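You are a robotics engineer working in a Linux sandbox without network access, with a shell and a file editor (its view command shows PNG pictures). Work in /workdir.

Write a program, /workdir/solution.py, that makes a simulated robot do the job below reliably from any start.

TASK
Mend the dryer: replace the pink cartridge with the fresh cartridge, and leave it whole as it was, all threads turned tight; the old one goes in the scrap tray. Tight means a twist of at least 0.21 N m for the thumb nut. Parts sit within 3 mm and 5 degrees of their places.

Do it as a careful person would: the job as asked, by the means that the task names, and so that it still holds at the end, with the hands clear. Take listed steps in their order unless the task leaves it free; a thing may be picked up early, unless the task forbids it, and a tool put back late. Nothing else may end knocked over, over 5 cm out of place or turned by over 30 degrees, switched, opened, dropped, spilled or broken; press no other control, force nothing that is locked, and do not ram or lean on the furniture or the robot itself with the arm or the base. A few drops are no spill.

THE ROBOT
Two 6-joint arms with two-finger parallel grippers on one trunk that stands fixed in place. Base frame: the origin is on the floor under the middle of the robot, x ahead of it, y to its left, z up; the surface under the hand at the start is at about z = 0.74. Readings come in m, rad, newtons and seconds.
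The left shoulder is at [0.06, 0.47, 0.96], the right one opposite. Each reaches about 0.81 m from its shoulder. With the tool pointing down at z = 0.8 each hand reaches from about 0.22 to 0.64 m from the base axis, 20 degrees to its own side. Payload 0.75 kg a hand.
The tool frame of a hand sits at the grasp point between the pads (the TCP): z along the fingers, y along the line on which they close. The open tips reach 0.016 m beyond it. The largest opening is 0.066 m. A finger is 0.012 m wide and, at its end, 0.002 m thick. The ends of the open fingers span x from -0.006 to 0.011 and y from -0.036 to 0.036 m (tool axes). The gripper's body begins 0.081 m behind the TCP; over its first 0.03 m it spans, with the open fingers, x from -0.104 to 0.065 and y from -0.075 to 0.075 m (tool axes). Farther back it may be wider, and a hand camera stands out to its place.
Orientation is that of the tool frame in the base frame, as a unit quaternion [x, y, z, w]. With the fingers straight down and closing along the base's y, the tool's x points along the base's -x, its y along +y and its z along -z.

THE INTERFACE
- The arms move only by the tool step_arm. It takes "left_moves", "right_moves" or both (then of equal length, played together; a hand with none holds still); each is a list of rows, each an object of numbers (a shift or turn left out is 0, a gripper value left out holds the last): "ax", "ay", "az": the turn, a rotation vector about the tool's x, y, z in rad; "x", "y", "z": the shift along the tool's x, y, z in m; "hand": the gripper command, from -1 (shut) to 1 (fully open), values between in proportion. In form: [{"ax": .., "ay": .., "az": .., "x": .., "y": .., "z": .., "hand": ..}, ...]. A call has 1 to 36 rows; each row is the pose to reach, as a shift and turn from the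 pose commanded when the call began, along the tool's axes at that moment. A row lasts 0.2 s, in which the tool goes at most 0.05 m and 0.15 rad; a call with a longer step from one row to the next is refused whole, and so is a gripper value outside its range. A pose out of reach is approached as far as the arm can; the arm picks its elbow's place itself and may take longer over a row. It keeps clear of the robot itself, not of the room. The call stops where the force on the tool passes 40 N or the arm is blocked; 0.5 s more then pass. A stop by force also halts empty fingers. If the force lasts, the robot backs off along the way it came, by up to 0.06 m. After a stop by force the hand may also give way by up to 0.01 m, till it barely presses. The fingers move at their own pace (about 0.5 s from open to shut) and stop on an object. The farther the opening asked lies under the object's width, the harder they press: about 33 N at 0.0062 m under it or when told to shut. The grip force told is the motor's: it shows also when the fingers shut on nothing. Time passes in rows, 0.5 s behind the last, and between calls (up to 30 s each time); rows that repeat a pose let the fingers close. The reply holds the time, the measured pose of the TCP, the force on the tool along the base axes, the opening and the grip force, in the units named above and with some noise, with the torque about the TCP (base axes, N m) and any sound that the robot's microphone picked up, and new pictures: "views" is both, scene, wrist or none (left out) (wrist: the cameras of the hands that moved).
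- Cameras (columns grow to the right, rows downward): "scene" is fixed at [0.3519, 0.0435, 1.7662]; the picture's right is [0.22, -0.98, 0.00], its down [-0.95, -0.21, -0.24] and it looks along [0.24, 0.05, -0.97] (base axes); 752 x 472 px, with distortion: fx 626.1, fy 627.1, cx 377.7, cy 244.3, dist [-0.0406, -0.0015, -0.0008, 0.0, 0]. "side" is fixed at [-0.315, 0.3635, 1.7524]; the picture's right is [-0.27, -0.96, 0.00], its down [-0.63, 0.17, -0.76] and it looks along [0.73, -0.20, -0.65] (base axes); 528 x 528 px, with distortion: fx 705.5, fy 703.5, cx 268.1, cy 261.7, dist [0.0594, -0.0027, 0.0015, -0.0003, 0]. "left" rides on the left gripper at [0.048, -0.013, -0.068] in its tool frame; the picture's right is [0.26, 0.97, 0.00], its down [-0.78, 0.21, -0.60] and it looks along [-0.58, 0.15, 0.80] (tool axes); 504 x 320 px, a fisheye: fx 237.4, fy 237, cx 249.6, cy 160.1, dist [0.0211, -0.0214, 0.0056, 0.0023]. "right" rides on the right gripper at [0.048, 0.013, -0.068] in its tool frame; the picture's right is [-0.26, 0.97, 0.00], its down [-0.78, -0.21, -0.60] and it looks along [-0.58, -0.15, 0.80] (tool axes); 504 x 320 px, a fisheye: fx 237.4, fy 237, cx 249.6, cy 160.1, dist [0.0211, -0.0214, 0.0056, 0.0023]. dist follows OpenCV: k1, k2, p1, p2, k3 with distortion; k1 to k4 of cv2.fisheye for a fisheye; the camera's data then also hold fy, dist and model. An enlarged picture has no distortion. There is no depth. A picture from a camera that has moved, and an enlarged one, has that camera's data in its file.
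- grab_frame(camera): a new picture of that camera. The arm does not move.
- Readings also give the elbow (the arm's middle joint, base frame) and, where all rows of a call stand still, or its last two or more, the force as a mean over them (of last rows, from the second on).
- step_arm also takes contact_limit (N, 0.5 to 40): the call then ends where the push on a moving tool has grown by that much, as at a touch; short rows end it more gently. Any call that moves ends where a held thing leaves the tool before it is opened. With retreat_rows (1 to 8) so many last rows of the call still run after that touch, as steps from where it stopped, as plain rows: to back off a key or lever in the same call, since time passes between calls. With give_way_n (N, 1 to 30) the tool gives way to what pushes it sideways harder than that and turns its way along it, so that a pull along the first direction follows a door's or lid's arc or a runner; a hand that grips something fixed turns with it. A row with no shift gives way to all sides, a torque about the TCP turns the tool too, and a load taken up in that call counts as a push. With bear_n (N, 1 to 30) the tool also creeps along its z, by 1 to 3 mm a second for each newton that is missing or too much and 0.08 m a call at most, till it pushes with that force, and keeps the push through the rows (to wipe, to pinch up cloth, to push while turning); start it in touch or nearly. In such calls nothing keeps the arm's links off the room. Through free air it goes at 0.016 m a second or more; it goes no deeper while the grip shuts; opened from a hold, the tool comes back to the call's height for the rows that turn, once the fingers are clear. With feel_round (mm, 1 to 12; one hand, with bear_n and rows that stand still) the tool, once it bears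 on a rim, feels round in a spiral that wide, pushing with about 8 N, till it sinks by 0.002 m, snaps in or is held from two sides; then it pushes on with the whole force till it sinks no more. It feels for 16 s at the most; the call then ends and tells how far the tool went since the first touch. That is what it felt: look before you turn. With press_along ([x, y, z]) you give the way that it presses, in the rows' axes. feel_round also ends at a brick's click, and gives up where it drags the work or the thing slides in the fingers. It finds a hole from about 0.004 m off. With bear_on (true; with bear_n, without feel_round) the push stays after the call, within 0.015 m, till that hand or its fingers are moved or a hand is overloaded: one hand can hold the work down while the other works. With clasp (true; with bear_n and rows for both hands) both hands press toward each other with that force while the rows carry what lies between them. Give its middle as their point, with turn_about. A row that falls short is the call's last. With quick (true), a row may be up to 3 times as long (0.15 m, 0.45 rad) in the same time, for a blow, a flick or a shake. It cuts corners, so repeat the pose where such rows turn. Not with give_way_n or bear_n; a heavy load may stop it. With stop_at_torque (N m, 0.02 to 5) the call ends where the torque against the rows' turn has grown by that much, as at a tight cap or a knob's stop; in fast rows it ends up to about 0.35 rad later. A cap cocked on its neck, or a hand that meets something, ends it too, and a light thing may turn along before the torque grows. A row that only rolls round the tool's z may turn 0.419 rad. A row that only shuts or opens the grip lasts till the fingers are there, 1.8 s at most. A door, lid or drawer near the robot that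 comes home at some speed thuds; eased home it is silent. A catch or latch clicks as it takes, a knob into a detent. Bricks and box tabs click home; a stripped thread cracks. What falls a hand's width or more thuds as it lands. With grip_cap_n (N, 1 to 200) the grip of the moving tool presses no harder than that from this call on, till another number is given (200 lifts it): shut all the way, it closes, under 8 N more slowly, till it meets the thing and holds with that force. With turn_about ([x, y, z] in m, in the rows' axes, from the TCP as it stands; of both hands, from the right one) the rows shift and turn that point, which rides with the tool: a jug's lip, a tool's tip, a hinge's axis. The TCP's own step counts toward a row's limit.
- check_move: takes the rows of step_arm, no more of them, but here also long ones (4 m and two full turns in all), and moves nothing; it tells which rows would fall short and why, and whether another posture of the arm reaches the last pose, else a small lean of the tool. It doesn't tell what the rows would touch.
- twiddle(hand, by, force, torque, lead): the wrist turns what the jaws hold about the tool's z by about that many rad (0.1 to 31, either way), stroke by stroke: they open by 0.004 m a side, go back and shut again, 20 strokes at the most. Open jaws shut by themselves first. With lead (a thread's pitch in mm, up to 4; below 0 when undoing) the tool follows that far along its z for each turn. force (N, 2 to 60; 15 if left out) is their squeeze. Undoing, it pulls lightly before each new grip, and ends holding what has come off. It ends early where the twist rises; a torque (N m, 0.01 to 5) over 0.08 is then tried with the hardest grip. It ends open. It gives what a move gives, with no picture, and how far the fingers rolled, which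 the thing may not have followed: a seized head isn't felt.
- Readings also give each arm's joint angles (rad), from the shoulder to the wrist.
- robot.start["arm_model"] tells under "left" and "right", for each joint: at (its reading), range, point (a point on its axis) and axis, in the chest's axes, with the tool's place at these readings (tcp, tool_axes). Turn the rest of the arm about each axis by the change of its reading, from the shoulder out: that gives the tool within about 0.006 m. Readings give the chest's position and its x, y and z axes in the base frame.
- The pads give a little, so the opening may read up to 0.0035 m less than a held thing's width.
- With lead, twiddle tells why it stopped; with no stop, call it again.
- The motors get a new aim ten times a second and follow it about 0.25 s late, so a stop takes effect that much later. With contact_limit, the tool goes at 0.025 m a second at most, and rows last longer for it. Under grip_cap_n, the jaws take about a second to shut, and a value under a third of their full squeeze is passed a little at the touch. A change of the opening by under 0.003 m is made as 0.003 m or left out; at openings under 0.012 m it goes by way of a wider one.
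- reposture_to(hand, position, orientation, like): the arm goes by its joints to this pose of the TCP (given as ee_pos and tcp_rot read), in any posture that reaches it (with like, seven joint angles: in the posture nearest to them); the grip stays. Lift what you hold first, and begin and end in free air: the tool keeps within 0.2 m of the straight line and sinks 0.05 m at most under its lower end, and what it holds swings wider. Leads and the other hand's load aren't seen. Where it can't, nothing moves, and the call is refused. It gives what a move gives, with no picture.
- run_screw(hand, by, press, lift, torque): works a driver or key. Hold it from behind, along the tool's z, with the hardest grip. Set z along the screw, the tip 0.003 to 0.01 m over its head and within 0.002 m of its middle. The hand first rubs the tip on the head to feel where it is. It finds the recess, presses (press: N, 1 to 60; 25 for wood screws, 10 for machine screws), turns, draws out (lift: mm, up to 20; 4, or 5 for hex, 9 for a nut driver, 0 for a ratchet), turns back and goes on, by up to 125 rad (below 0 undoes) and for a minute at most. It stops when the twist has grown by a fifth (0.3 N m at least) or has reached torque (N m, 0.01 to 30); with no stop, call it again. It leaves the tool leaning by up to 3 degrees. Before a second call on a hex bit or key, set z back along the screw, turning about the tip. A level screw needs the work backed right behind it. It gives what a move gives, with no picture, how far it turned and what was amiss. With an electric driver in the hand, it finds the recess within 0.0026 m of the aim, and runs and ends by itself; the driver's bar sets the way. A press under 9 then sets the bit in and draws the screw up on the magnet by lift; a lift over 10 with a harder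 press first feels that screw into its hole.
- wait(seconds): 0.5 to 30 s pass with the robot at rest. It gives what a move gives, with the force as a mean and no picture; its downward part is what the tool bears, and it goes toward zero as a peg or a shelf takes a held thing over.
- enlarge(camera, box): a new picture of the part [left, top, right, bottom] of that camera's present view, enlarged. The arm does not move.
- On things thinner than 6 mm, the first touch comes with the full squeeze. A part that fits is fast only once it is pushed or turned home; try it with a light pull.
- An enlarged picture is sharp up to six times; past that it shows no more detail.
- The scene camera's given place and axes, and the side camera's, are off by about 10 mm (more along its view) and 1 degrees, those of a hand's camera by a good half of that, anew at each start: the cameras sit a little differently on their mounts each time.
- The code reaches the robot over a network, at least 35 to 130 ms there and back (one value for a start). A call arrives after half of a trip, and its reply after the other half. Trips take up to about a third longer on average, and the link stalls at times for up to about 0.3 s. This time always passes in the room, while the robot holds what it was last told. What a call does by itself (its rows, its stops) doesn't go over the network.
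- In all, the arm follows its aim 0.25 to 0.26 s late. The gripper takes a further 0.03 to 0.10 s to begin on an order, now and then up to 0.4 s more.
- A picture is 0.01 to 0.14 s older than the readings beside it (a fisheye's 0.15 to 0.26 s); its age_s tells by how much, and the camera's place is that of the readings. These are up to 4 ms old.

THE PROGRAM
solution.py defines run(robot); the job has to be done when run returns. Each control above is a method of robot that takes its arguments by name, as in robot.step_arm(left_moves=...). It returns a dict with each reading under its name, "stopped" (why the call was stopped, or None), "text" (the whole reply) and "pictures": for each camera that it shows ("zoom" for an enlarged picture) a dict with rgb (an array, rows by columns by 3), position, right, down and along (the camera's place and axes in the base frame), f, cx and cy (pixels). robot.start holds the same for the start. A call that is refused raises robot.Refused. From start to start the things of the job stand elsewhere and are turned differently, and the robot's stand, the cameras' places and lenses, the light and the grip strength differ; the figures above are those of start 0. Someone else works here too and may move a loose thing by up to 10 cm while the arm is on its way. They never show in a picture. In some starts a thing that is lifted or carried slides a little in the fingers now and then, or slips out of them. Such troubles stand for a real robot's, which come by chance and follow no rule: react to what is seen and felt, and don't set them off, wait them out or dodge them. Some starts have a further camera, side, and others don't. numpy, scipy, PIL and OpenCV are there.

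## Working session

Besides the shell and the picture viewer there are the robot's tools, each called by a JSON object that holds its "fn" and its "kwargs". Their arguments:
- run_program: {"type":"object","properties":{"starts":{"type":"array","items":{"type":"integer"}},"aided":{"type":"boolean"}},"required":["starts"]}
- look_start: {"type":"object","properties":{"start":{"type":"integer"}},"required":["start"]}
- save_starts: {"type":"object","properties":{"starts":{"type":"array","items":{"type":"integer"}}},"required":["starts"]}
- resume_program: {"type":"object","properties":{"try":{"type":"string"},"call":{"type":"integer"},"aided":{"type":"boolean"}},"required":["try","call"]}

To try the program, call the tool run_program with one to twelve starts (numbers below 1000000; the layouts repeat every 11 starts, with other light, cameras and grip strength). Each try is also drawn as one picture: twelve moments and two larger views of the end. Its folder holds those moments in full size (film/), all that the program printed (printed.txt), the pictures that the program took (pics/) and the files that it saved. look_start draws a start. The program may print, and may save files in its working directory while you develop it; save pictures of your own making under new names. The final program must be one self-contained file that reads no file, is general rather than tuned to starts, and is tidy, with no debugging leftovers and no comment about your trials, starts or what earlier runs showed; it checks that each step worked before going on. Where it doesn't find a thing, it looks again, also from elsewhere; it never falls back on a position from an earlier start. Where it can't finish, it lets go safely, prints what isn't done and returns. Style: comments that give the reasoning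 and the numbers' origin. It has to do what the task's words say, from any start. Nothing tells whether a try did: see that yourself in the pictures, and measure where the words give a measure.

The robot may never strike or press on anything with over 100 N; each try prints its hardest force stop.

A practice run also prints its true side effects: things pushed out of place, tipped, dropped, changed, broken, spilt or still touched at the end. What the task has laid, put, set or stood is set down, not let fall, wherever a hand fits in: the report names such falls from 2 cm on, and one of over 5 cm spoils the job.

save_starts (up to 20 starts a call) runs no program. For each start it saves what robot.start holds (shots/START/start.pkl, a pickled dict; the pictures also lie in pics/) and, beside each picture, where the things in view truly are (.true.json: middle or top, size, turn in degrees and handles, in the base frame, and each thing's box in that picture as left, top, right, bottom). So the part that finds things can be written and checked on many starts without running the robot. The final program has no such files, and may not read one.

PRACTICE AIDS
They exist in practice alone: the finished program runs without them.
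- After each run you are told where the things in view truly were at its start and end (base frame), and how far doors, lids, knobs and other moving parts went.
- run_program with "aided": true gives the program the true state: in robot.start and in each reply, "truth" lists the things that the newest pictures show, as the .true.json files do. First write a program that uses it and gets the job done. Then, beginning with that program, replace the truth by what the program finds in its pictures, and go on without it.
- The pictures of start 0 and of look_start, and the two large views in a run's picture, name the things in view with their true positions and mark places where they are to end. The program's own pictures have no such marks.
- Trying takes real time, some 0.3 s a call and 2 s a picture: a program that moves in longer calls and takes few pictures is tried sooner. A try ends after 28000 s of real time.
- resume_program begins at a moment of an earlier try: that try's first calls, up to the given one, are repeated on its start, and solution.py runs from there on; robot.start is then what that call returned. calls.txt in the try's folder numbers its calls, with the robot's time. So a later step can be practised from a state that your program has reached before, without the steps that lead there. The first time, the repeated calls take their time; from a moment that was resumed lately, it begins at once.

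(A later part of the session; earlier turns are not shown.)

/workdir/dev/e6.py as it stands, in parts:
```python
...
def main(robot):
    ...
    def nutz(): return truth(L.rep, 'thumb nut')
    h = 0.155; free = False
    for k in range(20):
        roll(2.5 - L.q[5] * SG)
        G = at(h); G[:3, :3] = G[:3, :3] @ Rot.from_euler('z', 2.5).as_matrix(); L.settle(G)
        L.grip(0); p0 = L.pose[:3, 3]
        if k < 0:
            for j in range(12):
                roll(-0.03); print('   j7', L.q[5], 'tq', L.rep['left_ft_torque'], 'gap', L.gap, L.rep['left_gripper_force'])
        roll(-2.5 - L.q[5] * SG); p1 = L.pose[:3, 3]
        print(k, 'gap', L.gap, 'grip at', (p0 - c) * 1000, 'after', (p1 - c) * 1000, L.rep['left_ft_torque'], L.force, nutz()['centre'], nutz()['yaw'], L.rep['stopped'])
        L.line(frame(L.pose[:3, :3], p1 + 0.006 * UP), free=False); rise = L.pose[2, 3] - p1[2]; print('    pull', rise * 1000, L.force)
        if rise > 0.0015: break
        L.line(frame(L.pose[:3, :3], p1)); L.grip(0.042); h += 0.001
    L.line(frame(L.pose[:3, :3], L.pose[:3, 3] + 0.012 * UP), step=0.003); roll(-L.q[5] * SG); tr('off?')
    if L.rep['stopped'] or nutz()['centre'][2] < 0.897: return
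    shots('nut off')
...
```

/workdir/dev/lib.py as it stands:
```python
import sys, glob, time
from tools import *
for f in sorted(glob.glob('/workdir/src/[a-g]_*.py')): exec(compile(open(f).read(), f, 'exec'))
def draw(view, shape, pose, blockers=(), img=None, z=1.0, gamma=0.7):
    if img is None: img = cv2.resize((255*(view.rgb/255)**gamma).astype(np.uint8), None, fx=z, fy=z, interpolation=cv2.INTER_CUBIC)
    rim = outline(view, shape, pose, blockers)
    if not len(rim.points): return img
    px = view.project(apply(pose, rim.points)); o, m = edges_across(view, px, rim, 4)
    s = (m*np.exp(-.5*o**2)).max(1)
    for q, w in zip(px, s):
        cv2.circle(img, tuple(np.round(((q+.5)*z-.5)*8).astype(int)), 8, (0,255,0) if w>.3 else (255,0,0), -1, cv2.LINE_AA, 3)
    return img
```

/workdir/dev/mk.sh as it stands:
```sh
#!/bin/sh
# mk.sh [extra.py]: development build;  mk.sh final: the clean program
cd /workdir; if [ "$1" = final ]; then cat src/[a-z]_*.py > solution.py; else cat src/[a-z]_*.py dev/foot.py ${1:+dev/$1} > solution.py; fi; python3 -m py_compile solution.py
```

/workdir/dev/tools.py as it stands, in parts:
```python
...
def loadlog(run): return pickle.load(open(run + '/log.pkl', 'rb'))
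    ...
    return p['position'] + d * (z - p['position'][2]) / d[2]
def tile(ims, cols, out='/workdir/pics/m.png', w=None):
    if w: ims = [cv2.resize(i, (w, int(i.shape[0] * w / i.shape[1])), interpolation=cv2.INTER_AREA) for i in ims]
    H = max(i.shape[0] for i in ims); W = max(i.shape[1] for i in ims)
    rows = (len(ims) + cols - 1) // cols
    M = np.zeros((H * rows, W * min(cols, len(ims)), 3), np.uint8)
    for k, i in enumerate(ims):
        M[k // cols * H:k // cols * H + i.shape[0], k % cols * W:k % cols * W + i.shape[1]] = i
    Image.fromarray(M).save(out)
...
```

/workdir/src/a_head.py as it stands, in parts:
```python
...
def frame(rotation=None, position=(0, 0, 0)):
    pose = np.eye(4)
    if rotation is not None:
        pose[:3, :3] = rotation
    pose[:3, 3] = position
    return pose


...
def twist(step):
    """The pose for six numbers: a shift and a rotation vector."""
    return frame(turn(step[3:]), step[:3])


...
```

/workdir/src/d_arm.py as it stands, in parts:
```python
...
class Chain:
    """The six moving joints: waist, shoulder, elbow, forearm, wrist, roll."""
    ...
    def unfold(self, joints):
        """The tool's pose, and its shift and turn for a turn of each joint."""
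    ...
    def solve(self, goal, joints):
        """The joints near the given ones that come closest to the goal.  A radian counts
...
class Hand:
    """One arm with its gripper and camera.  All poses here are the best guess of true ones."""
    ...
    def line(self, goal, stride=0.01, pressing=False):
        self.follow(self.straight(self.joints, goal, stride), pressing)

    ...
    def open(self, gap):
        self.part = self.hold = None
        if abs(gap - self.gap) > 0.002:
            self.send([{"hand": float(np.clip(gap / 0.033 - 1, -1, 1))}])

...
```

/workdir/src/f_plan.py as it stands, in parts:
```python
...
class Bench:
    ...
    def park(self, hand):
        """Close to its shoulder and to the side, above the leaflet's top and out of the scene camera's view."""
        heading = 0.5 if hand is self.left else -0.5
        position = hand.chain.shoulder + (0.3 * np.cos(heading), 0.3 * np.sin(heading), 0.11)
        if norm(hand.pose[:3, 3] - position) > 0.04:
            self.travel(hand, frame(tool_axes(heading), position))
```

```bash
cd /workdir && python3 - <<'E'
p='src/f_plan.py'; s=open(p).read()
s=s.replace('''        """Close to its shoulder and to the side, above the leaflet's top and out of the scene camera's view."""
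        heading = 0.5 if hand is self.left else -0.5
''','''        """Close to its shoulder and above the leaflet's top.  Both arms swing to the left:
        that takes the left hand off the work and the right one away from the wall beside it."""
        heading = 0.5
''')
open(p,'w').write(s)
E
dev/mk.sh
```

```text
(no output)
```

{"fn": "run_program", "kwargs": {"starts": [3]}}

```text
start 3: the program ran to its end; ended at 530 s after 422 calls; force stops 0; side effects: dryer nut is still touched; picture: runs/012_start3/film.png
truly, at the start (base frame, m): fresh cartridge middle [0.384, 0.252, 0.777], turned -173.0 degrees; clear jacket middle [0.45, 0.334, 0.809], turned -45.0 degrees; dryer lid middle [0.45, 0.334, 0.862], turned -45.0 degrees; thumb nut middle [0.45, 0.334, 0.884], turned -45.0 degrees; pink cartridge middle [0.45, 0.334, 0.808], turned -45.0 degrees; gel tray top [0.346, 0.027, 0.744], turned -31.0 degrees; leaflet middle [0.581, 0.511, 0.873], turned -30.0 degrees
truly, at the end (base frame, m): fresh cartridge middle [0.451, 0.334, 0.808], turned -160.0 degrees; clear jacket middle [0.451, 0.334, 0.809], turned -45.0 degrees; dryer lid middle [0.45, 0.335, 0.862], turned -42.0 degrees; thumb nut middle [0.45, 0.335, 0.899], turned 101.0 degrees; pink cartridge middle [0.35, 0.031, 0.781], turned -83.0 degrees; gel tray top [0.346, 0.027, 0.744], turned -31.0 degrees; leaflet middle [0.581, 0.511, 0.873], turned -30.0 degrees; scrap tray middle [0.346, 0.027, 0.757], turned -31.0 degrees
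Not done: thread
cpu 62
```

```bash
cd /workdir; grep -v "fit " runs/012_start3/out.txt | cut -c1-170
```

```text
[6 t12] bring nut table
    [6] stopover -> Leg(1.61 left lean 0 table[600.  280.  740.1])  
[6 t12] pick L nut 0.0000
    [9] sight_dryer -> True err [-2.79  0.64 -1.33  1.31  0.47  2.03] 
    [9] sight_part -> True nut [  0.9   0.2 135. ] tilt 0.2 err [-1.7  0.5 -1.3  1.3  0.9  2. ] 
    [12] sight_dryer -> True err [-2.14 -0.35 -1.31  1.36  0.6   1.93] 
    [12] sight_part -> True nut [  1.2  -0.1 135. ] tilt 0.3 err [-1.6 -0.1 -1.3  1.3  0.9  1.9] 
[15 t26] unscrew L [448.7 333.8 894.1]
    [22] comes_away -> False foot [  0.1   0.5 135.9] tilt [-0.1 -0.3] 
    [32] comes_away -> False foot [  0.2   0.3 137.3] tilt [-0. -0.] 
    [38] comes_away -> False foot [  0.1   0.4 138. ] tilt [-0.2 -0. ] 
    [50] comes_away -> False foot [  0.4   0.3 138.9] tilt [-0.5  0. ] 
    [56] comes_away -> False foot [  0.3   0.6 140. ] tilt [-0.2 -0.4] 
    [62] comes_away -> False foot [  0.3   0.6 140.9] tilt [-0.2 -0.4] 
    [71] comes_away -> False foot [  0.2   0.5 142.3] tilt [ 0.2 -0.1] 
    [79] comes_away -> True foot [ -2.    0.5 147.9] tilt [-0.  -0.1] 
    [81] sight_hold -> None pinch [ 0.4  0.1 12.3] tilt [0.9 0.7] gap 30.8 
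[81 t128] set_down L table[600.  280.  740.1]
    [84] sight_hold -> None pinch [ 0.6  0.1 12.3] tilt [0.8 0.8] gap 30.8 
    [89] lower -> False foot [153.  -56.6  -0.9] tilt [-0.2  0.2] 
    [93] sight_part -> True nut [152.7 -56.6  -0. ] tilt 0.0 err [-1.1  0.6 -0.7  1.5  1.2  1.9] 
[93 t145] bring lid table
    [93] stopover -> Leg(2.30 left lean 0 table[540.  160.  740.1])  (3s)
[93 t145] pick L lid 0.0000
    [96] sight_dryer -> True err [-2.21 -0.   -1.8   1.24  0.66  1.96] 
    [96] sight_part -> True lid [ -0.   -0.1 108. ] tilt 0.4 err [-2.1 -0.  -1.9  1.3  0.8  2. ] 
    [103] sight_dryer -> True err [-2.32 -0.35 -1.47  1.18  0.59  1.86] 
    [103] sight_part -> True lid [ -0.   -0.1 107.9] tilt 0.4 err [-2.4 -0.3 -1.4  1.2  0.5  1.9] 
    [108] sight_hold -> None pinch [ 3.9  0.1 13. ] tilt [-0.2  0. ] gap 25.5 
[108 t166] set_down L table[540.  160.  740.1]
    [110] sight_hold -> None pinch [ 3.8  0.1 13.2] tilt [-0.4 -0.1] gap 25.5 
    [117] lower -> False foot [  93.5 -173.9    0.7] tilt [-0.1  0.1] 
    [121] sight_part -> True lid [  93.2 -174.1    0.2] tilt 0.1 err [-0.9  1.1 -1.5  1.3  0.5  1.9] 
[121 t183] bring jacket table
    [121] stopover -> Leg(2.00 left lean 0 table[360.  440.  740.1])  
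[121 t183] pick L jacket 0.0000
    [124] sight_dryer -> True err [-2.42 -0.11 -1.71  1.2   0.6   1.86] 
    [124] sight_part -> True jacket [ 0.1 -0.  23.2] tilt 0.3 err [-2.4 -0.1 -1.5  1.2  0.7  1.9] 
    [129] sight_dryer -> True err [-2.27 -0.49 -1.26  1.21  0.4   1.77] 
    [129] sight_part -> True jacket [ 0.2 -0.  23.2] tilt 0.4 err [-2.2 -0.5 -1.3  1.2  0.5  1.8] 
    [136] sight_hold -> None pinch [ 3.7  0.1 13.6] tilt [-0.2 -0.4] gap 54.0 
[136 t206] set_down L table[360.  440.  740.1]
    [138] sight_hold -> None pinch [ 3.7  0.  13.6] tilt [-0.4 -0.3] gap 54.0 
    [147] lower -> False foot [-85.2 106.9  -1. ] tilt [-0.6 -0.5] 
    [151] sight_part -> True jacket [-85.2 106.7  -0. ] tilt 0.0 err [-1.7  0.5 -0.6  1.5  1.4  1.7] 
[151 t225] bring pink tray
[151 t225] pick L pink 0.0000
    [153] sight_dryer -> True err [-2.86 -0.   -1.59  1.22  0.58  1.94] 
    [153] sight_part -> True pink [-0.8  0.1 32.7] tilt 0.1 err [-2.7 -0.  -2.1  1.2  0.6  1.9] 
    [159] sight_dryer -> True err [-2.29 -0.54 -1.45  1.13  0.38  1.9 ] 
    [159] sight_part -> True pink [-0.9  0.1 32.6] tilt 0.2 err [-2.2 -0.5 -1.4  1.2  0.4  1.9] 
    [166] sight_hold -> None pinch [ 3.4 -0.1 12.4] tilt [ 0.1 -0.2] gap 38.8 
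[166 t245] set_down L tray[347.   31.5 744.1]
    [168] sight_hold -> None pinch [ 3.4 -0.1 12.5] tilt [ 0.1 -0.1] gap 38.8 
    [172] lower -> False foot [ -99.6 -303.2    4.7] tilt [-0.1  0.1] 
    [176] sight_part -> True pink [-100.1 -302.7    4.1] tilt 0.0 err [-0.4  0.5 -2.7  1.4 -0.1  1.9] 
[176 t260] bring fresh rod
[176 t260] pick L fresh 0.0000
    [178] sight_part -> True fresh [-68.1 -82.5   0.5] tilt 0.1 err [-2.  -0.5 -3.8  1.5  0.7  1.9] 
    [182] sight_part -> True fresh [-67.9 -82.4   0.2] tilt 0.0 err [-2.2 -0.6 -2.7  1.3  0.5  1.9] 
    [187] sight_hold -> None pinch [ 4.7 -0.1 12.9] tilt [-0.5  0.2] gap 37.6 
[187 t274] mount L
    [189] sight_hold -> None pinch [ 4.7 -0.1 12.9] tilt [-0.5  0.3] gap 37.6 
    [189] sight_dryer -> True err [-2.07 -0.63 -1.38  1.39  0.7   2.15] 
    [199] sight_hold -> None pinch [ 4.7 -0.1 12.9] tilt [-0.5  0.2] gap 37.6 
    [199] sight_dryer -> True err [-1.82 -0.58 -1.89  1.4   0.45  2.14] 
    [207] sight_hold -> None pinch [ 4.7 -0.1 12.9] tilt [-0.5  0.2] gap 37.6 
    [207] sight_dryer -> True err [-2.05 -0.42 -2.04  1.51  0.53  2.1 ] 
    [211] sight_hold -> None pinch [ 4.7 -0.1 12.9] tilt [-0.5  0.2] gap 37.6 
    [211] sight_dryer -> True err [-2.1  -0.55 -1.99  1.46  0.59  2.11] 
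    [211] line_up -> [452.  332.4 957. ] foot [ -0.1  -0.3 149.5] tilt [-0.1  0.1] 
    [214] lower -> False foot [  2.4  -0.6 147. ] tilt [-0.7  0. ] 
    [222] sight_hold -> None pinch [ 4.7 -0.1 12.9] tilt [-0.6  0.2] gap 37.6 
    [222] sight_dryer -> True err [-2.   -0.52 -2.07  1.5   0.54  2.08] 
    [222] line_up -> [452.  332.4 957.1] foot [ -0.5   0.7 150. ] tilt [0.  0.3] 
    [229] lower -> True foot [ -0.    0.4 139.8] tilt [-0.3  0.3] 
    [239] lower -> False foot [ 0.2 -0.5 53. ] tilt [-0.3  0.3] 
    [241] lower -> False foot [ 0.2 -0.  52. ] tilt [-0.3  0.1] 
    [243] lower -> False foot [-0.   0.5 49.5] tilt [-0.2 -0.1] 
    [245] lower -> False foot [-0.3 -0.3 50.8] tilt [0.1 0.1] 
    [247] lower -> False foot [-0.6 -0.3 51.3] tilt [0.3 0. ] 
    [252] sight_dryer -> True err [-2.04 -0.15 -1.62  1.33  0.47  1.99] 
    [252] sight_part -> True fresh [-0.5  0.  33.9] tilt 0.3 err [-2.  -0.2 -1.7  1.3  0.5  2. ] 
[252 t344] bring jacket rod
[252 t344] pick L jacket 0.0000
    [254] sight_part -> True jacket [-85.2 107.    0.2] tilt 0.1 err [-1.8  0.4 -0.9  1.3  1.2  1.7] 
    [257] sight_part -> True jacket [-85.2 107.    0.1] tilt 0.1 err [-1.8  0.5 -0.5  1.1  1.   1.7] 
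    [262] sight_hold -> None pinch [ 3.2 -0.  13.4] tilt [-0.1  0.2] gap 53.6 
[262 t356] mount L
    [264] sight_hold -> None pinch [ 3.  -0.1 13.5] tilt [0.3 0.4] gap 53.6 
    [264] sight_dryer -> True err [-1.91 -0.44 -1.06  1.38  0.53  2.18] 
    [270] sight_hold -> None pinch [ 3.3 -0.  13.4] tilt [-0.   0.2] gap 53.6 
    [270] sight_dryer -> True err [-1.99 -0.56 -1.82  1.45  0.57  2.12] 
    [270] line_up -> [450.6 332.8 971.6] foot [ -0.3   0.3 149. ] tilt [ 0.1 -0.4] 
    [272] lower -> False foot [  3.1  -0.8 148. ] tilt [-0.5  0.1] 
    [274] sight_hold -> None pinch [ 3.3  0.  13.4] tilt [0.  0.2] gap 53.6 
    [274] sight_dryer -> True err [-1.81 -0.71 -1.78  1.52  0.54  2.08] 
    [274] line_up -> [450.7 332.7 971.5] foot [ -0.5   0.6 149.2] tilt [ 0.1 -0.1] 
    [276] lower -> False foot [  2.8   1.2 148.3] tilt [-0.6 -0.1] 
    [285] sight_hold -> None pinch [ 3.3  0.  13.4] tilt [0.  0.1] gap 53.6 
    [285] sight_dryer -> True err [-1.97 -0.75 -1.92  1.54  0.62  2.18] 
    [293] sight_hold -> None pinch [ 3.3  0.  13.4] tilt [-0.   0.2] gap 53.6 
    [293] sight_dryer -> True err [-2.07 -0.89 -1.92  1.52  0.67  2.16] 
    [293] line_up -> [450.7 332.7 971.5] foot [ -0.5  -1.1 149.6] tilt [-0.   0.1] 
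    [300] lower -> True foot [ -0.3  -0.9 137.9] tilt [-0.2  0.1] 
    [312] lower -> False foot [ 2.1 -1.  38.1] tilt [-0.3  0.1] 
    [314] lower -> True foot [ 2.7 -0.4 37.6] tilt [-0.5  0.1] 
    [328] lower -> False foot [ 1.   0.1 22.8] tilt [-0.3 -0. ] 
    [332] sight_dryer -> True err [-2.25 -0.41 -1.65  1.24  0.47  1.89] 
    [332] sight_part -> True jacket [ 0.9 -0.1 22.8] tilt 0.3 err [-2.4 -0.4 -1.6  1.2  0.5  1.9] 
[332 t432] bring lid rod
[332 t432] pick L lid 0.0000
    [335] sight_part -> True lid [  93.1 -174.    -0. ] tilt 0.1 err [-0.8  1.  -1.1  1.1  0.6  1.9] 
    [343] sight_part -> True lid [  93.3 -173.9    0. ] tilt 0.1 err [-1.   0.9 -1.2  1.4  0.5  1.9] 
    [350] sight_hold -> None pinch [ 2.9  0.1 14.8] tilt [ 0.2 -0.2] gap 25.5 
    [352] sight_hold -> None pinch [ 2.9  0.1 14.8] tilt [ 0.1 -0.1] gap 25.5 
[352 t453] mount L
    [354] sight_hold -> None pinch [ 2.9  0.1 14.8] tilt [0.2 0.1] gap 25.5 
    [354] sight_dryer -> True err [-1.65 -0.68 -0.94  1.3   0.78  2.28] 
    [358] sight_hold -> None pinch [ 2.9  0.  14.7] tilt [0.1 0.2] gap 25.5 
    [358] sight_dryer -> True err [-1.66 -0.67 -1.36  1.41  0.68  1.99] 
    [358] line_up -> [450.4 332.8 924.9] foot [ -0.3   0.2 148.5] tilt [-0.3 -0.2] 
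    [363] lower -> True foot [ -0.2   0.1 136.6] tilt [ 0.  -0.1] 
    [365] lower -> True foot [ -0.3  -0.2 119.4] tilt [-0.2  0.3] 
    [373] lower -> False foot [  0.5  -0.2 107.8] tilt [-0.3  0.1] 
    [377] sight_dryer -> True err [-2.26 -0.19 -1.7   1.35  0.56  1.97] 
    [377] sight_part -> True lid [ -0.2   0.  108. ] tilt 0.8 err [-2.2 -0.2 -1.7  1.4  0.6  2. ] 
[377 t482] bring nut rod
[377 t482] pick L nut 0.0000
    [380] sight_part -> True nut [152.8 -56.5  -0.1] tilt 0.1 err [-1.1  0.7 -1.   1.3  1.1  1.9] 
    [388] sight_part -> True nut [152.1 -56.3  -0.8] tilt 0.1 err [-0.4  0.5  0.8  1.3  1.   1.9] 
    [393] sight_hold -> None pinch [-1.7  0.2  8.9] tilt [ 0.3 -2.7] gap 31.2 
    [395] sight_hold -> None pinch [-1.7  0.2  9. ] tilt [ 0.4 -3.4] gap 31.2 
[395 t501] mount L
    [397] sight_hold -> None pinch [-1.7  0.2  9.1] tilt [ 0.4 -3.6] gap 31.2 
    [397] sight_dryer -> True err [-1.97 -0.48 -1.12  1.08  0.64  1.98] 
    [407] sight_hold -> None pinch [-1.7  0.2  9.1] tilt [ 0.4 -3.7] gap 31.2 
    [407] sight_dryer -> True err [-2.24  0.14 -1.57  1.39  0.68  1.94] 
    [416] sight_hold -> None pinch [-1.7  0.2  9.1] tilt [ 0.3 -3.7] gap 31.2 
    [416] sight_dryer -> True err [-2.84 -0.32 -1.61  1.34  0.78  1.91] 
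    [422] sight_hold -> None pinch [-1.7  0.2  9.1] tilt [ 0.3 -3.7] gap 31.2 
    [422] sight_dryer -> True err [-2.96 -0.39 -1.74  1.39  0.7   1.94] 
    [422] line_up -> [446.2 334.8 905.2] foot [  0.1   0.1 149.9] tilt [-0.1 -0.1] 
[422 t530] start_thread L [446.2 334.8 901.2]
Not done: thread
cpu 62
```

View /workdir/runs/012_start3/film.png

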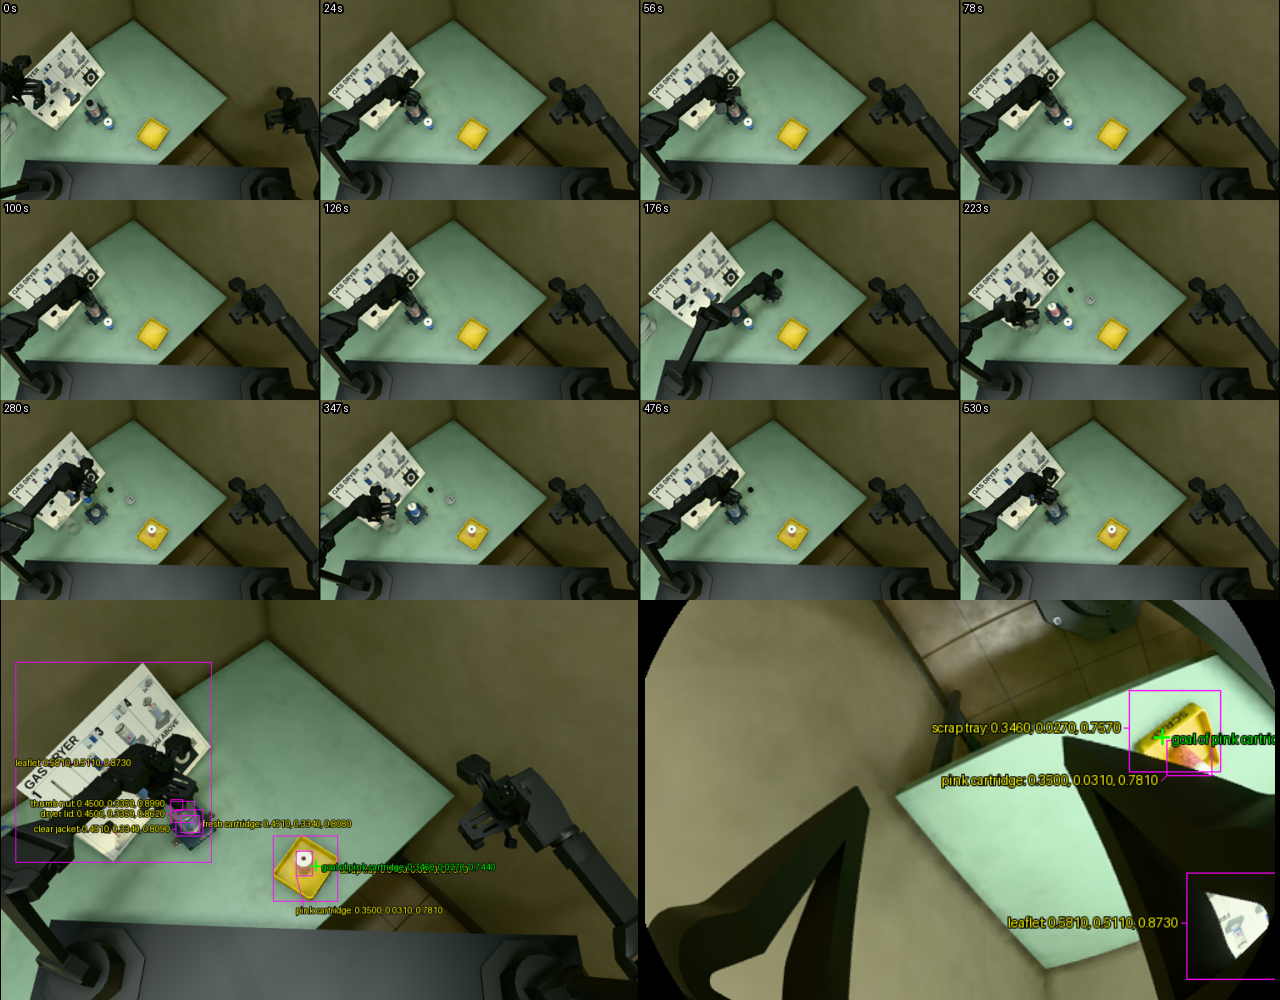

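```bash
cd /workdir && cat > dev/jl.py <<'E'
from lib import *
def jointlog(run, side='left', start=None):
    log = loadlog('/workdir/runs/'+run); st = start or log[0]['rep']; C = Chain(st, side)
    def rd(r):
        P = frame(Rotation.from_quat(r[side+'_tcp_rot']).as_matrix(), r[side+'_ee_pos'])
        return P, C.solve(P, np.array(r[side+'_joint angles'])[C.used])
    cmd, q = rd(log[0]['rep']); qc = q.copy(); out=[]
    for e in log[1:]:
        r=e['rep']
        if e['name']!='step_arm': continue
        rows=e['kw'].get(side+'_moves')
        if not rows: continue
        base=cmd; path=[qc]
        for row in rows:
            cmd = base@twist(np.array([row.get(k,0) for k in Hand.ROW])); qc=C.solve(cmd,qc); path.append(qc)
        P,q2=rd(r)
        out.append(dict(n=e['n'],path=np.array(path),q0=q,q=q2,P=P,cmd=cmd,rep=r,rows=rows,stopped=r['stopped']))
        q=q2
        if r['stopped']: cmd,qc=P,q.copy()
    return C,out
if __name__=='__main__':
    np.set_printoptions(precision=1,suppress=True,linewidth=200)
    C,out=jointlog(sys.argv[1]); a,b=int(sys.argv[2]),int(sys.argv[3])
    f=lambda v:' '.join('%6.1f'%x for x in v)
    for o in out:
        if a<=o['n']<=b: print('%3d %2d'%(o['n'],len(o['rows'])),'dq',f((o['q']-o['q0'])*1e3),'| lag',f((o['path'][-1]-o['q'])*1e3),'| F',f(o['rep']['left_ft_force']))
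    print(np.round(o['q'],2))
E
cd dev && python3 jl.py 012_start3 186 250
```

```text
186  4 dq   -1.0  -31.1   -8.0    0.2   49.3   -0.4 | lag   -0.4  -26.5    0.2    7.4   -2.3   -2.4 | F   -0.6   -0.4   -5.5
188 12 dq -376.0 -121.1 -351.2    6.2  470.4 -113.4 | lag    0.7   -5.0   -3.5    1.9   -0.2    0.5 | F   -8.2    0.8   -2.5
190  6 dq  107.3  -20.7   24.9  -12.4  -17.7  110.3 | lag    7.3  -28.1   16.3    1.9   -6.5    6.8 | F    8.8   -2.3   -0.7
191  3 dq    7.0    0.1   32.2    2.8  -26.7    8.1 | lag    6.5   -7.8   13.5    4.3   -4.7    3.3 | F    2.8    0.1    1.9
192  2 dq    0.6   -0.9    0.9   -6.2    0.8    0.1 | lag   -1.3   -4.8    4.8    5.6    1.4   -4.9 | F   -0.8    0.7   -0.7
193  2 dq   -0.2    2.1   -1.4    3.5    8.9    1.2 | lag   -2.7   -3.9    2.6    7.7   -5.5   -9.6 | F   -5.9    2.0   -1.2
194  2 dq   -0.9   -0.1   -0.8    5.8   -3.8  -12.8 | lag   -3.3   -2.9    1.2    4.1   -8.6   -1.6 | F   -6.0    1.9   -1.3
195  2 dq    0.5    2.5   -2.5   -0.3   -2.0    2.5 | lag   -3.8   -4.4    2.3   -0.6   -9.7    4.0 | F   -7.6    1.4   -2.1
196  2 dq    0.0   -0.4    0.7   -5.1   -5.7    7.4 | lag   -4.9  -22.1    9.7    1.1   -5.1    2.1 | F    5.6   -2.5   -1.3
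197  2 dq   -0.7   -0.4    0.3    2.1   -0.1   -3.2 | lag   -5.3  -22.7    9.4    4.0    2.0   -2.7 | F    6.1   -2.6   -0.9
198  2 dq   -1.3    1.3   -2.0    0.9    6.6    0.5 | lag   -4.0  -24.6   11.4    3.1    0.2    4.9 | F    6.4   -2.5   -0.7
200  2 dq    0.2   -0.9   -5.1   -0.7   16.2    3.0 | lag   -4.3  -23.7    6.3    3.9   -8.9    1.9 | F   -1.5    0.7   -4.1
201  2 dq   -0.2   -0.7    0.9    0.4  -12.3   -0.4 | lag   -4.1   -5.1   13.3    5.4   -7.5   -5.7 | F    0.1    0.0    1.9
202  2 dq    0.1    0.6    0.5    2.3    0.6    1.5 | lag   -4.2   -4.3   14.8    4.0   -1.1   -9.6 | F    0.9   -0.6    1.9
203  2 dq    0.0   -0.8    1.3   -3.5    4.0   -5.2 | lag   -4.2   -2.7   15.0    2.5   -4.3   -8.3 | F   -1.1    0.2    1.6
204  2 dq   -0.7    6.4   -0.6    2.9   -0.2    0.7 | lag   -3.5   -7.5   15.5    4.6  -11.1   -1.1 | F   -3.4    0.5    0.2
205  2 dq    0.2   -0.7    0.3   -2.3   -1.3   -1.5 | lag    2.3  -25.0   16.1    1.9  -12.8    0.5 | F    4.8   -1.4   -1.3
206  2 dq    0.0   -0.8    0.9    1.8   -2.3    1.5 | lag    3.0  -28.4   15.3    5.2  -12.2    1.0 | F    6.3   -2.4   -1.7
208  2 dq    0.6   -6.1    2.8   -2.0  -10.5    1.1 | lag    2.3  -26.4   12.6    8.9   -3.5   -0.1 | F    9.3   -3.3   -1.2
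209  2 dq   -0.3    0.8    1.2    6.4   13.4   -2.0 | lag    2.7   -9.1    4.4    5.8   -7.7   -5.9 | F   -3.9    0.4   -1.9
210  2 dq    0.5   -0.7    0.7   -3.5   -9.7    1.4 | lag    2.2   -7.2   -0.1    4.3   -5.0    0.8 | F   -5.9    3.2   -1.3
212  2 dq   -0.5    0.8    0.1    0.7  -11.1   -0.9 | lag   -4.1   -4.1    9.1    3.8   -2.3    1.6 | F    1.8    0.3    1.4
213  2 dq    1.1    0.9    4.9   -3.7   -1.2    4.4 | lag   -5.2   -3.0    8.5    6.7   -0.2   -2.9 | F    1.0    0.2    2.3
214  2 dq    0.4    0.3    1.1   -0.6   -5.3    0.5 | lag   -5.5   -1.4   11.6   12.4   -8.0  -11.8 | F    1.2   -0.2    3.8
215  2 dq   -0.6   -0.1  -11.6    6.6   29.0   -0.2 | lag   -6.8  -28.0    5.3    5.6  -11.2  -12.9 | F    0.3   -1.1   -5.1
216  2 dq   -1.9   -8.6    2.0    1.3  -15.6  -12.5 | lag   -7.7  -22.1   11.2   -0.6   -3.3   -6.1 | F    7.6   -3.4   -0.4
217  2 dq   -0.0    0.2    1.5  -11.6    5.9    1.4 | lag   -8.4   -4.1   12.7    6.1   -1.1    0.7 | F    1.9   -1.0    0.9
218  2 dq   -0.1    3.1    1.6    5.5    4.6    4.2 | lag   -9.1   -1.5   12.7    7.5   -3.6    1.8 | F    0.5   -0.6    1.6
219  2 dq   -0.7    7.0    1.7    0.9   -2.7   -1.1 | lag   -9.0   -6.0   11.0    8.1   -7.8    4.1 | F   -4.2    1.2   -0.1
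220  2 dq    0.7    1.9   -4.3   -1.0   -3.6    9.2 | lag   -9.8  -26.0    7.4    9.1   -4.2   -2.8 | F    5.9   -2.4   -1.8
221  2 dq   -4.1   -7.5    4.3    8.4    2.3   -6.4 | lag   -6.4  -24.8   11.1    2.2    0.6   -4.4 | F    8.3   -4.9   -0.1
223  2 dq    0.3   -0.3    2.5   -6.7   -5.4    0.2 | lag    0.2   -5.0   13.4    3.1   -6.0   -4.5 | F    1.4   -0.1    2.2
224  2 dq    0.5    1.9    1.1    0.0   -3.0    0.5 | lag   -0.3   -5.0   16.6    8.2   -9.1   -5.7 | F    0.0    0.9    2.1
225  2 dq   -0.2    1.3    4.5    0.0   -5.7   -0.3 | lag   -0.1   -4.4   16.4    8.2   -9.5   -5.6 | F    1.5    0.2    3.2
226  2 dq    1.9    0.6    6.2    4.2   -7.3    0.5 | lag   -2.0   -3.0   14.3    4.0   -8.3   -6.2 | F    0.8   -0.5    2.5
227  2 dq    0.0    1.7    6.9   -2.3  -10.4    0.5 | lag   -2.0   -2.8   11.5    1.4   -4.1   -6.9 | F    1.4   -0.3    2.3
228  2 dq   -0.8    0.2    3.2    2.2   -3.7   -1.6 | lag   -1.2   -1.0   12.5   -0.7   -6.5   -5.5 | F    0.7    0.1    3.0
229  2 dq    0.2    1.4    1.5    0.0   -2.9    0.1 | lag   -1.4   -1.3   13.0   -0.7   -6.7   -5.6 | F   -0.7   -0.4    2.4
230  3 dq    1.7   10.0    7.8   -3.6  -13.4    0.6 | lag   -1.4   -2.5   14.1    3.0  -11.2   -6.2 | F   -0.4   -0.2    3.7
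231  4 dq    0.5    9.8   24.0    1.8  -38.1   -0.9 | lag   -2.1   -2.2    7.3    6.1   -0.4   -4.4 | F    1.7   -1.2    1.3
232  3 dq   -0.4    6.8   16.2    2.1  -25.3    0.3 | lag   -1.6    1.8    7.5   -0.4   -2.3   -5.7 | F   -0.3   -0.6    1.4
233  4 dq    0.1   10.6   17.2    0.0  -29.8   -0.6 | lag   -1.5    2.8    5.7   -0.1    0.5   -5.2 | F    1.5    0.0    2.5
234  4 dq   -0.1   15.9   11.9    0.9  -23.9    0.9 | lag   -1.3   -0.8    8.3   -0.6   -2.5   -7.4 | F   -0.6   -1.1    2.6
235  4 dq    0.0   12.1   13.1    0.3  -25.2   -0.7 | lag   -1.3    0.0    8.8   -0.6   -3.9   -7.4 | F   -0.9   -1.0    2.8
236  4 dq    0.2   13.7   14.5    0.4  -28.2   -0.6 | lag   -1.3   -0.0    7.1   -0.6   -2.1   -7.4 | F   -1.0   -0.1    2.6
237  4 dq    0.3   14.0   10.1    0.3  -24.1   -0.4 | lag   -1.2    0.4    8.8   -0.5   -4.2   -7.8 | F   -0.4    0.5    3.9
238  4 dq   -0.3   15.5   11.3    0.4  -26.8   -1.1 | lag   -0.8   -0.1    8.5   -0.5   -3.4   -7.4 | F   -0.3   -0.6    2.7
239  4 dq    0.1   13.0    9.3    0.4  -22.3   -0.6 | lag   -0.7    2.6    9.3   -0.4   -7.0   -7.6 | F    0.5   -0.7    2.1
240  2 dq    1.8   -7.1   -8.0   -6.1   23.8   -0.8 | lag   -2.7  -21.0    1.3    5.3   -3.1   -6.1 | F    2.0   -1.5   -6.5
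241  3 dq   -1.6    8.8    9.2    3.9  -26.4   -4.1 | lag  -10.7    1.4    7.7    7.1   -7.5   -7.0 | F   -0.5   -1.9    3.5
242  2 dq   -0.7   -3.6   -4.2    0.8   13.7   -0.9 | lag  -10.2  -25.6   -3.9    0.9    6.1   -6.0 | F    0.6   -1.9   -6.3
243  3 dq    1.9   10.2    3.1   -5.1  -14.9   10.7 | lag   -2.6   -1.8   10.5    4.3  -11.2   -5.1 | F   -2.3    0.1    1.8
244  2 dq   -1.1  -11.1   -6.9    5.2   21.4   -3.6 | lag   -1.6  -22.8    0.6    3.7   -2.8   -8.8 | F    0.5   -0.7   -5.3
245  3 dq    0.3   11.2    1.5    0.2  -12.7   -4.1 | lag    1.4    0.2    7.2   -1.4  -15.3   -6.3 | F   -3.1    0.4    4.5
246  2 dq    1.8   -6.5   -8.8   -6.8   20.1    3.8 | lag   -0.5  -25.3   -0.7    5.0   -5.6   -1.4 | F    0.4    0.5   -6.6
247  3 dq   -2.1    7.9    4.6    7.4  -13.2  -10.6 | lag   -8.2    0.9    8.5    3.3  -24.0   -3.6 | F   -4.3    0.2    4.7
248  2 dq    0.9   -6.8   -4.7   -4.7   14.0    8.0 | lag   -9.2  -25.5   -3.9    2.6   -6.6   -2.9 | F    0.5   -1.9   -6.6
249  2 dq   -0.5    0.7   -2.3    0.6    5.6   -0.7 | lag   -5.1  -17.2    2.4    2.7   -8.7   -4.1 | F   -1.4   -0.5   -4.3
250  1 dq    0.3    0.7   -2.8   -4.7    2.6    0.5 | lag   -5.4  -18.0    5.2    7.4  -11.3   -4.6 | F   -1.4    0.2   -3.0
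[ 0.3  0.3  1.7  0.1  1.1 -0.1]
```

```bash
cd /workdir && cat > dev/t16.py <<'E'
from jl import *
import matplotlib; matplotlib.use('Agg'); import matplotlib.pyplot as plt
C,out=jointlog(sys.argv[1])
fig,ax=plt.subplots(3,6,figsize=(19,9))
T=[];L=[];D=[];N=[];Q=[]
for o in out:
    if 'hand' in o['rows'][0]: continue
    J=C.unfold(o['q'])[1]; w=np.r_[o['rep']['left_ft_force'],o['rep']['left_ft_torque']]
    T.append(J.T@w); L.append(o['path'][-1]-o['q']); N.append(o['n']); Q.append(o['q'])
    last=o['path'][-1]-o['path'][max(0,len(o['path'])-3)]; dq=o['q']-o['q0']
    D.append(np.where((abs(dq)>.003)&(np.sign(dq)==np.sign(last)),np.sign(dq),0))
T,L,D,N,Q=map(np.array,(T,L,D,N,Q))
for j in range(6):
    c=np.array(['b','0.7','r'])[D[:,j].astype(int)+1]
    ax[0,j].scatter(L[:,j]*1e3,T[:,j],c=c,s=8); ax[0,j].set_xlim(-40,30); ax[1,j].scatter(N,L[:,j]*1e3,c=c,s=8); ax[1,j].set_ylim(-40,30); ax[2,j].scatter(N,T[:,j],c=c,s=8)
    for a in ax[:,j]: a.grid()
plt.tight_layout(); plt.savefig('/workdir/pics/m.png',dpi=90)
E
cd dev && python3 t16.py 012_start3
```

```text
Traceback (most recent call last):
  File "/workdir/dev/t16.py", line 2, in <module>
    import matplotlib; matplotlib.use('Agg'); import matplotlib.pyplot as plt
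    ^^^^^^^^^^^^^^^^^
ModuleNotFoundError: No module named 'matplotlib'
```

```bash
cd /workdir && cat >> dev/tools.py <<'E'
def plot(x, y, c=None, size=(310, 280), ylim=None, xlim=None, title='', line=False):
    x, y = np.asarray(x, float), np.asarray(y, float); W, H = size; im = np.full((H, W, 3), 255, np.uint8)
    xl = xlim or (x.min(), x.max() + 1e-9); yl = ylim or (y.min(), y.max() + 1e-9)
    px = lambda v: 38 + (v - xl[0]) / (xl[1] - xl[0]) * (W - 46); py = lambda v: H - 18 - (v - yl[0]) / (yl[1] - yl[0]) * (H - 34)
    def ticks(a, b):
        s = 10 ** np.floor(np.log10((b - a) / 3)); s *= [k for k in (1, 2, 5, 10) if (b - a) / (s * k) < 8][0]; return np.arange(np.ceil(a / s), np.floor(b / s) + 1) * s
    for t in ticks(*xl): cv2.line(im, (int(px(t)), 14), (int(px(t)), H - 18), (220,) * 3); cv2.putText(im, '%g' % round(t, 4), (int(px(t)) - 10, H - 4), 0, .35, (0, 0, 0))
    for t in ticks(*yl): cv2.line(im, (38, int(py(t))), (W - 8, int(py(t))), (220,) * 3); cv2.putText(im, '%g' % round(t, 4), (1, int(py(t)) + 4), 0, .35, (0, 0, 0))
    for k, (a, b) in enumerate(zip(px(x), py(y))):
        col = (0, 0, 0) if c is None else tuple(int(v) for v in c[k]); cv2.circle(im, (int(a), int(b)), 2, col, -1)
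        if line and k: cv2.line(im, (int(px(x[k - 1])), int(py(y[k - 1]))), (int(a), int(b)), col)
    cv2.putText(im, title, (40, 11), 0, .4, (0, 0, 0)); return im
E
python3 - <<'E'
s=open('/workdir/dev/t16.py').read()
s=s.replace("import matplotlib; matplotlib.use('Agg'); import matplotlib.pyplot as plt\n","").replace("fig,ax=plt.subplots(3,6,figsize=(19,9))\n","")
s=s[:s.index("for j in range(6)")]+'''ims=[[],[],[]]
for j in range(6):
    c=np.array([(0,0,255),(190,190,190),(255,0,0)])[D[:,j].astype(int)+1]
    ims[0].append(plot(L[:,j]*1e3,T[:,j],c,xlim=(-40,30),title='tau v lag %d'%j)); ims[1].append(plot(N,L[:,j]*1e3,c,ylim=(-40,30),title='lag')); ims[2].append(plot(N,T[:,j],c,title='tau'))
tile(sum(ims,[]),6)
'''
open('/workdir/dev/t16.py','w').write(s)
E
cd dev && python3 t16.py 012_start3
```

```text
(no output)
```

View /workdir/pics/m.png

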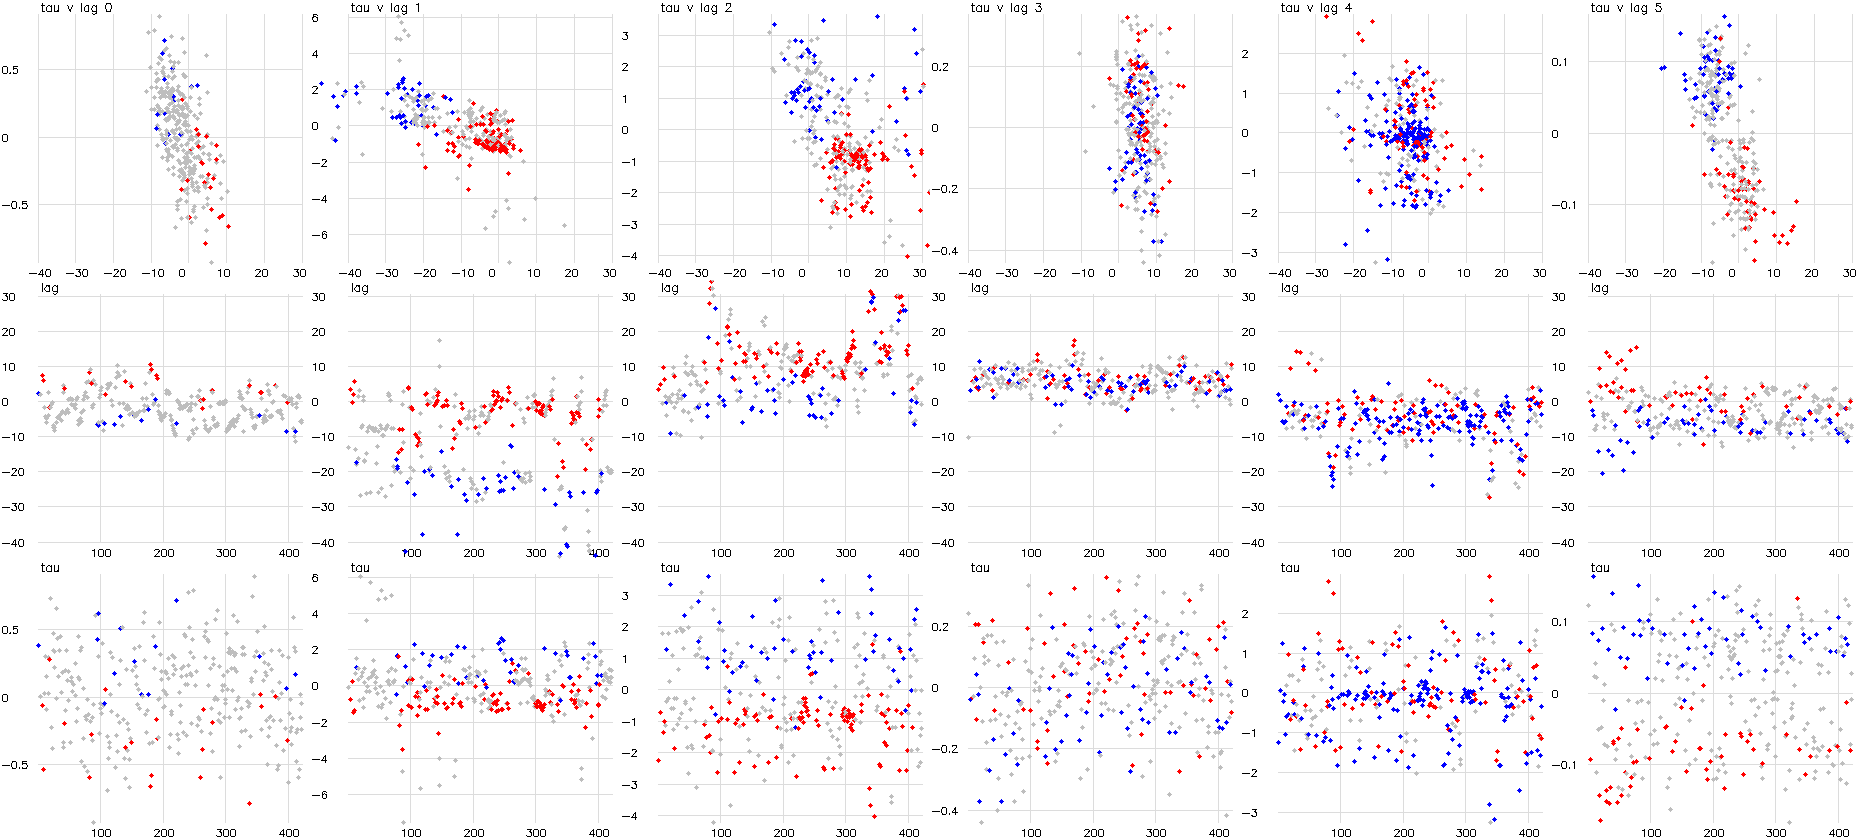

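```bash
cd /workdir/dev && cat > t17.py <<'E'
from jl import *
np.set_printoptions(precision=5,suppress=True,linewidth=200)
log=loadlog('/workdir/runs/012_start3'); R=[e['rep'] for e in log[10:] if 'right_ee_pos' in e['rep']]
print(len(R), R[5]['right_tcp_rot'], R[5]['right_ee_pos'], R[5]['right_joint angles'], list(R[5]))
for k in ('right_ee_pos','right_tcp_rot','right_joint angles','right_ft_force','right_ft_torque','right_elbow'):
    a=np.array([r[k] for r in R]); print(k, np.diff(a,axis=0).std(0)/1.414, np.ptp(a,axis=0))
C,out=jointlog('012_start3')
for o in out:
    if 190<=o['n']<=206: print(o['n'], np.array(o['rep']['left_joint angles'])[C.used], (o['q']-np.array(o['rep']['left_joint angles'])[C.used]).round(4)*1e3, o['rep']['left_ft_force'],o['rep']['left_ft_torque'])
print(R[200]['text'])
E
python3 t17.py
```

```text
361 [-0.248, 0.969, -0.005, 0.001] [0.3226, -0.3261, 1.0672] [0.508, -0.195, 0.0, 1.763, -0.009, 1.578, 0.005] ['stopped', 'text', 'clock', 'left_ee_pos', 'left_tcp_rot', 'left_ft_force', 'left_mean force', 'left_ft_torque', 'left_finger_gap', 'left_gripper_force', 'left_joint angles', 'left_elbow', 'right_ee_pos', 'right_tcp_rot', 'right_ft_force', 'right_mean force', 'right_ft_torque', 'right_finger_gap', 'right_gripper_force', 'right_joint angles', 'right_elbow', "left joints allow a turn about the tool's z of", 'chest position', 'chest axes', 'pictures']
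right_ee_pos [0.00001 0.00002 0.00001] [0.0006 0.001  0.0003]
right_tcp_rot [0.00005 0.00004 0.00005 0.00005] [0.002 0.001 0.001 0.002]
right_joint angles [0.00007 0.00008 0.      0.00011 0.00004 0.      0.00008] [0.002 0.003 0.    0.004 0.001 0.    0.003]
right_ft_force [0.54853 0.48877 0.54459] [4.7 3.6 4.3]
right_ft_torque [0.01832 0.02171 0.02025] [0.1  0.15 0.16]
right_elbow [0.00004 0.      0.00001] [0.001  0.     0.0002]
190 [ 0.321  0.216  1.6    0.014  1.29  -0.058] [-0.2  0.5 -1.  -0.2  0.7  0.1] [8.8, -2.3, -0.7] [-0.02, 0.12, -0.11]
191 [ 0.328  0.216  1.632  0.016  1.264 -0.049] [-0.2  0.7 -0.8  0.6  0.  -0.8] [2.8, 0.1, 1.9] [0.08, 0.07, -0.12]
192 [ 0.328  0.216  1.632  0.01   1.265 -0.049] [ 0.4 -0.2  0.   0.4 -0.1 -0.7] [-0.8, 0.7, -0.7] [-0.09, -0.08, 0.13]
193 [ 0.328  0.216  1.632  0.014  1.274 -0.049] [ 0.2  1.9 -1.4 -0.1 -0.2  0.4] [-5.9, 2.0, -1.2] [0.02, -0.1, 0.04]
194 [ 0.328  0.216  1.632  0.019  1.269 -0.058] [-0.7  1.8 -2.1  0.7  1.  -3.4] [-6.0, 1.9, -1.3] [0.08, 0.05, 0.09]
195 [ 0.328  0.22   1.628  0.019  1.267 -0.058] [-0.2  0.3 -0.7  0.3  1.  -0.8] [-7.6, 1.4, -2.1] [-0.01, 0.13, -0.06]
196 [ 0.328  0.22   1.628  0.014  1.262 -0.051] [-0.1 -0.2  0.   0.3  0.3 -0.5] [5.6, -2.5, -1.3] [-0.07, 0.14, -0.1]
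197 [ 0.326  0.22   1.628  0.017  1.262 -0.054] [ 1.2 -0.6  0.3 -0.6  0.1 -0.7] [6.1, -2.6, -0.9] [0.0, -0.17, 0.06]
198 [ 0.326  0.218  1.628  0.017  1.267 -0.052] [-0.1  2.7 -1.6  0.3  1.8 -2.2] [6.4, -2.5, -0.7] [-0.11, -0.08, -0.08]
200 [ 0.326  0.218  1.623  0.016  1.283 -0.051] [ 0.1  1.8 -1.7  0.5  1.9 -0.3] [-1.5, 0.7, -4.1] [-0.08, -0.04, -0.12]
201 [ 0.326  0.218  1.623  0.016  1.271 -0.051] [-0.   1.1 -0.9  0.9  1.6 -0.6] [0.1, 0.0, 1.9] [-0.04, 0.15, 0.06]
202 [ 0.326  0.218  1.625  0.019  1.272 -0.051] [ 0.1  1.7 -2.4  0.2  1.2  0.8] [0.9, -0.6, 1.9] [-0.01, -0.05, 0.07]
203 [ 0.326  0.218  1.625  0.016  1.278 -0.054] [ 0.1  0.9 -1.  -0.3 -0.8 -1.4] [-1.1, 0.2, 1.6] [-0.09, -0.07, 0.14]
204 [ 0.326  0.223  1.625  0.019  1.276 -0.054] [-0.6  2.4 -1.6 -0.4  1.  -0.7] [-3.4, 0.5, 0.2] [0.07, 0.0, 0.08]
205 [ 0.326  0.223  1.625  0.016  1.274 -0.054] [-0.4  1.7 -1.4  0.3  1.7 -2.2] [4.8, -1.4, -1.3] [-0.07, 0.01, -0.12]
206 [ 0.326  0.223  1.625  0.017  1.272 -0.054] [-0.4  0.9 -0.5  1.1  1.4 -0.8] [6.3, -2.4, -1.7] [0.07, 0.09, -0.09]
clock: 328.1
left_ee_pos: [0.4538, 0.3327, 0.8791]
left_tcp_rot: [0.183, 0.983, -0.013, 0.015]
left_ft_force: [-0.4, 0.5, 3.9]
left_ft_torque: [0.06, 0.15, 0.14]
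left_finger_gap: 0.0376
left_gripper_force: 30.6
left_joint angles: [0.325, 0.314, 0.0, 1.773, 0.024, 1.021, -0.058]
left_elbow: [0.202, 0.422, 1.2269]
right_ee_pos: [0.3226, -0.3252, 1.067]
right_tcp_rot: [-0.25, 0.968, -0.005, -0.001]
right_ft_force: [0.0, 0.8, -0.7]
right_ft_torque: [0.01, -0.01, 0.0]
right_finger_gap: 0.0661
right_gripper_force: 0.0
right_joint angles: [0.51, -0.194, 0.0, 1.761, -0.009, 1.578, 0.002]
right_elbow: [0.061, -0.47, 1.2658]
left joints allow a turn about the tool's z of: [2.967, -2.967]
chest position: [-0.0003, -0.0001, 0.96]
chest axes: [[1.0, 0.0, 0.0], [0.0, 1.0, 0.0], [0.0, 0.0, 1.0]]
```

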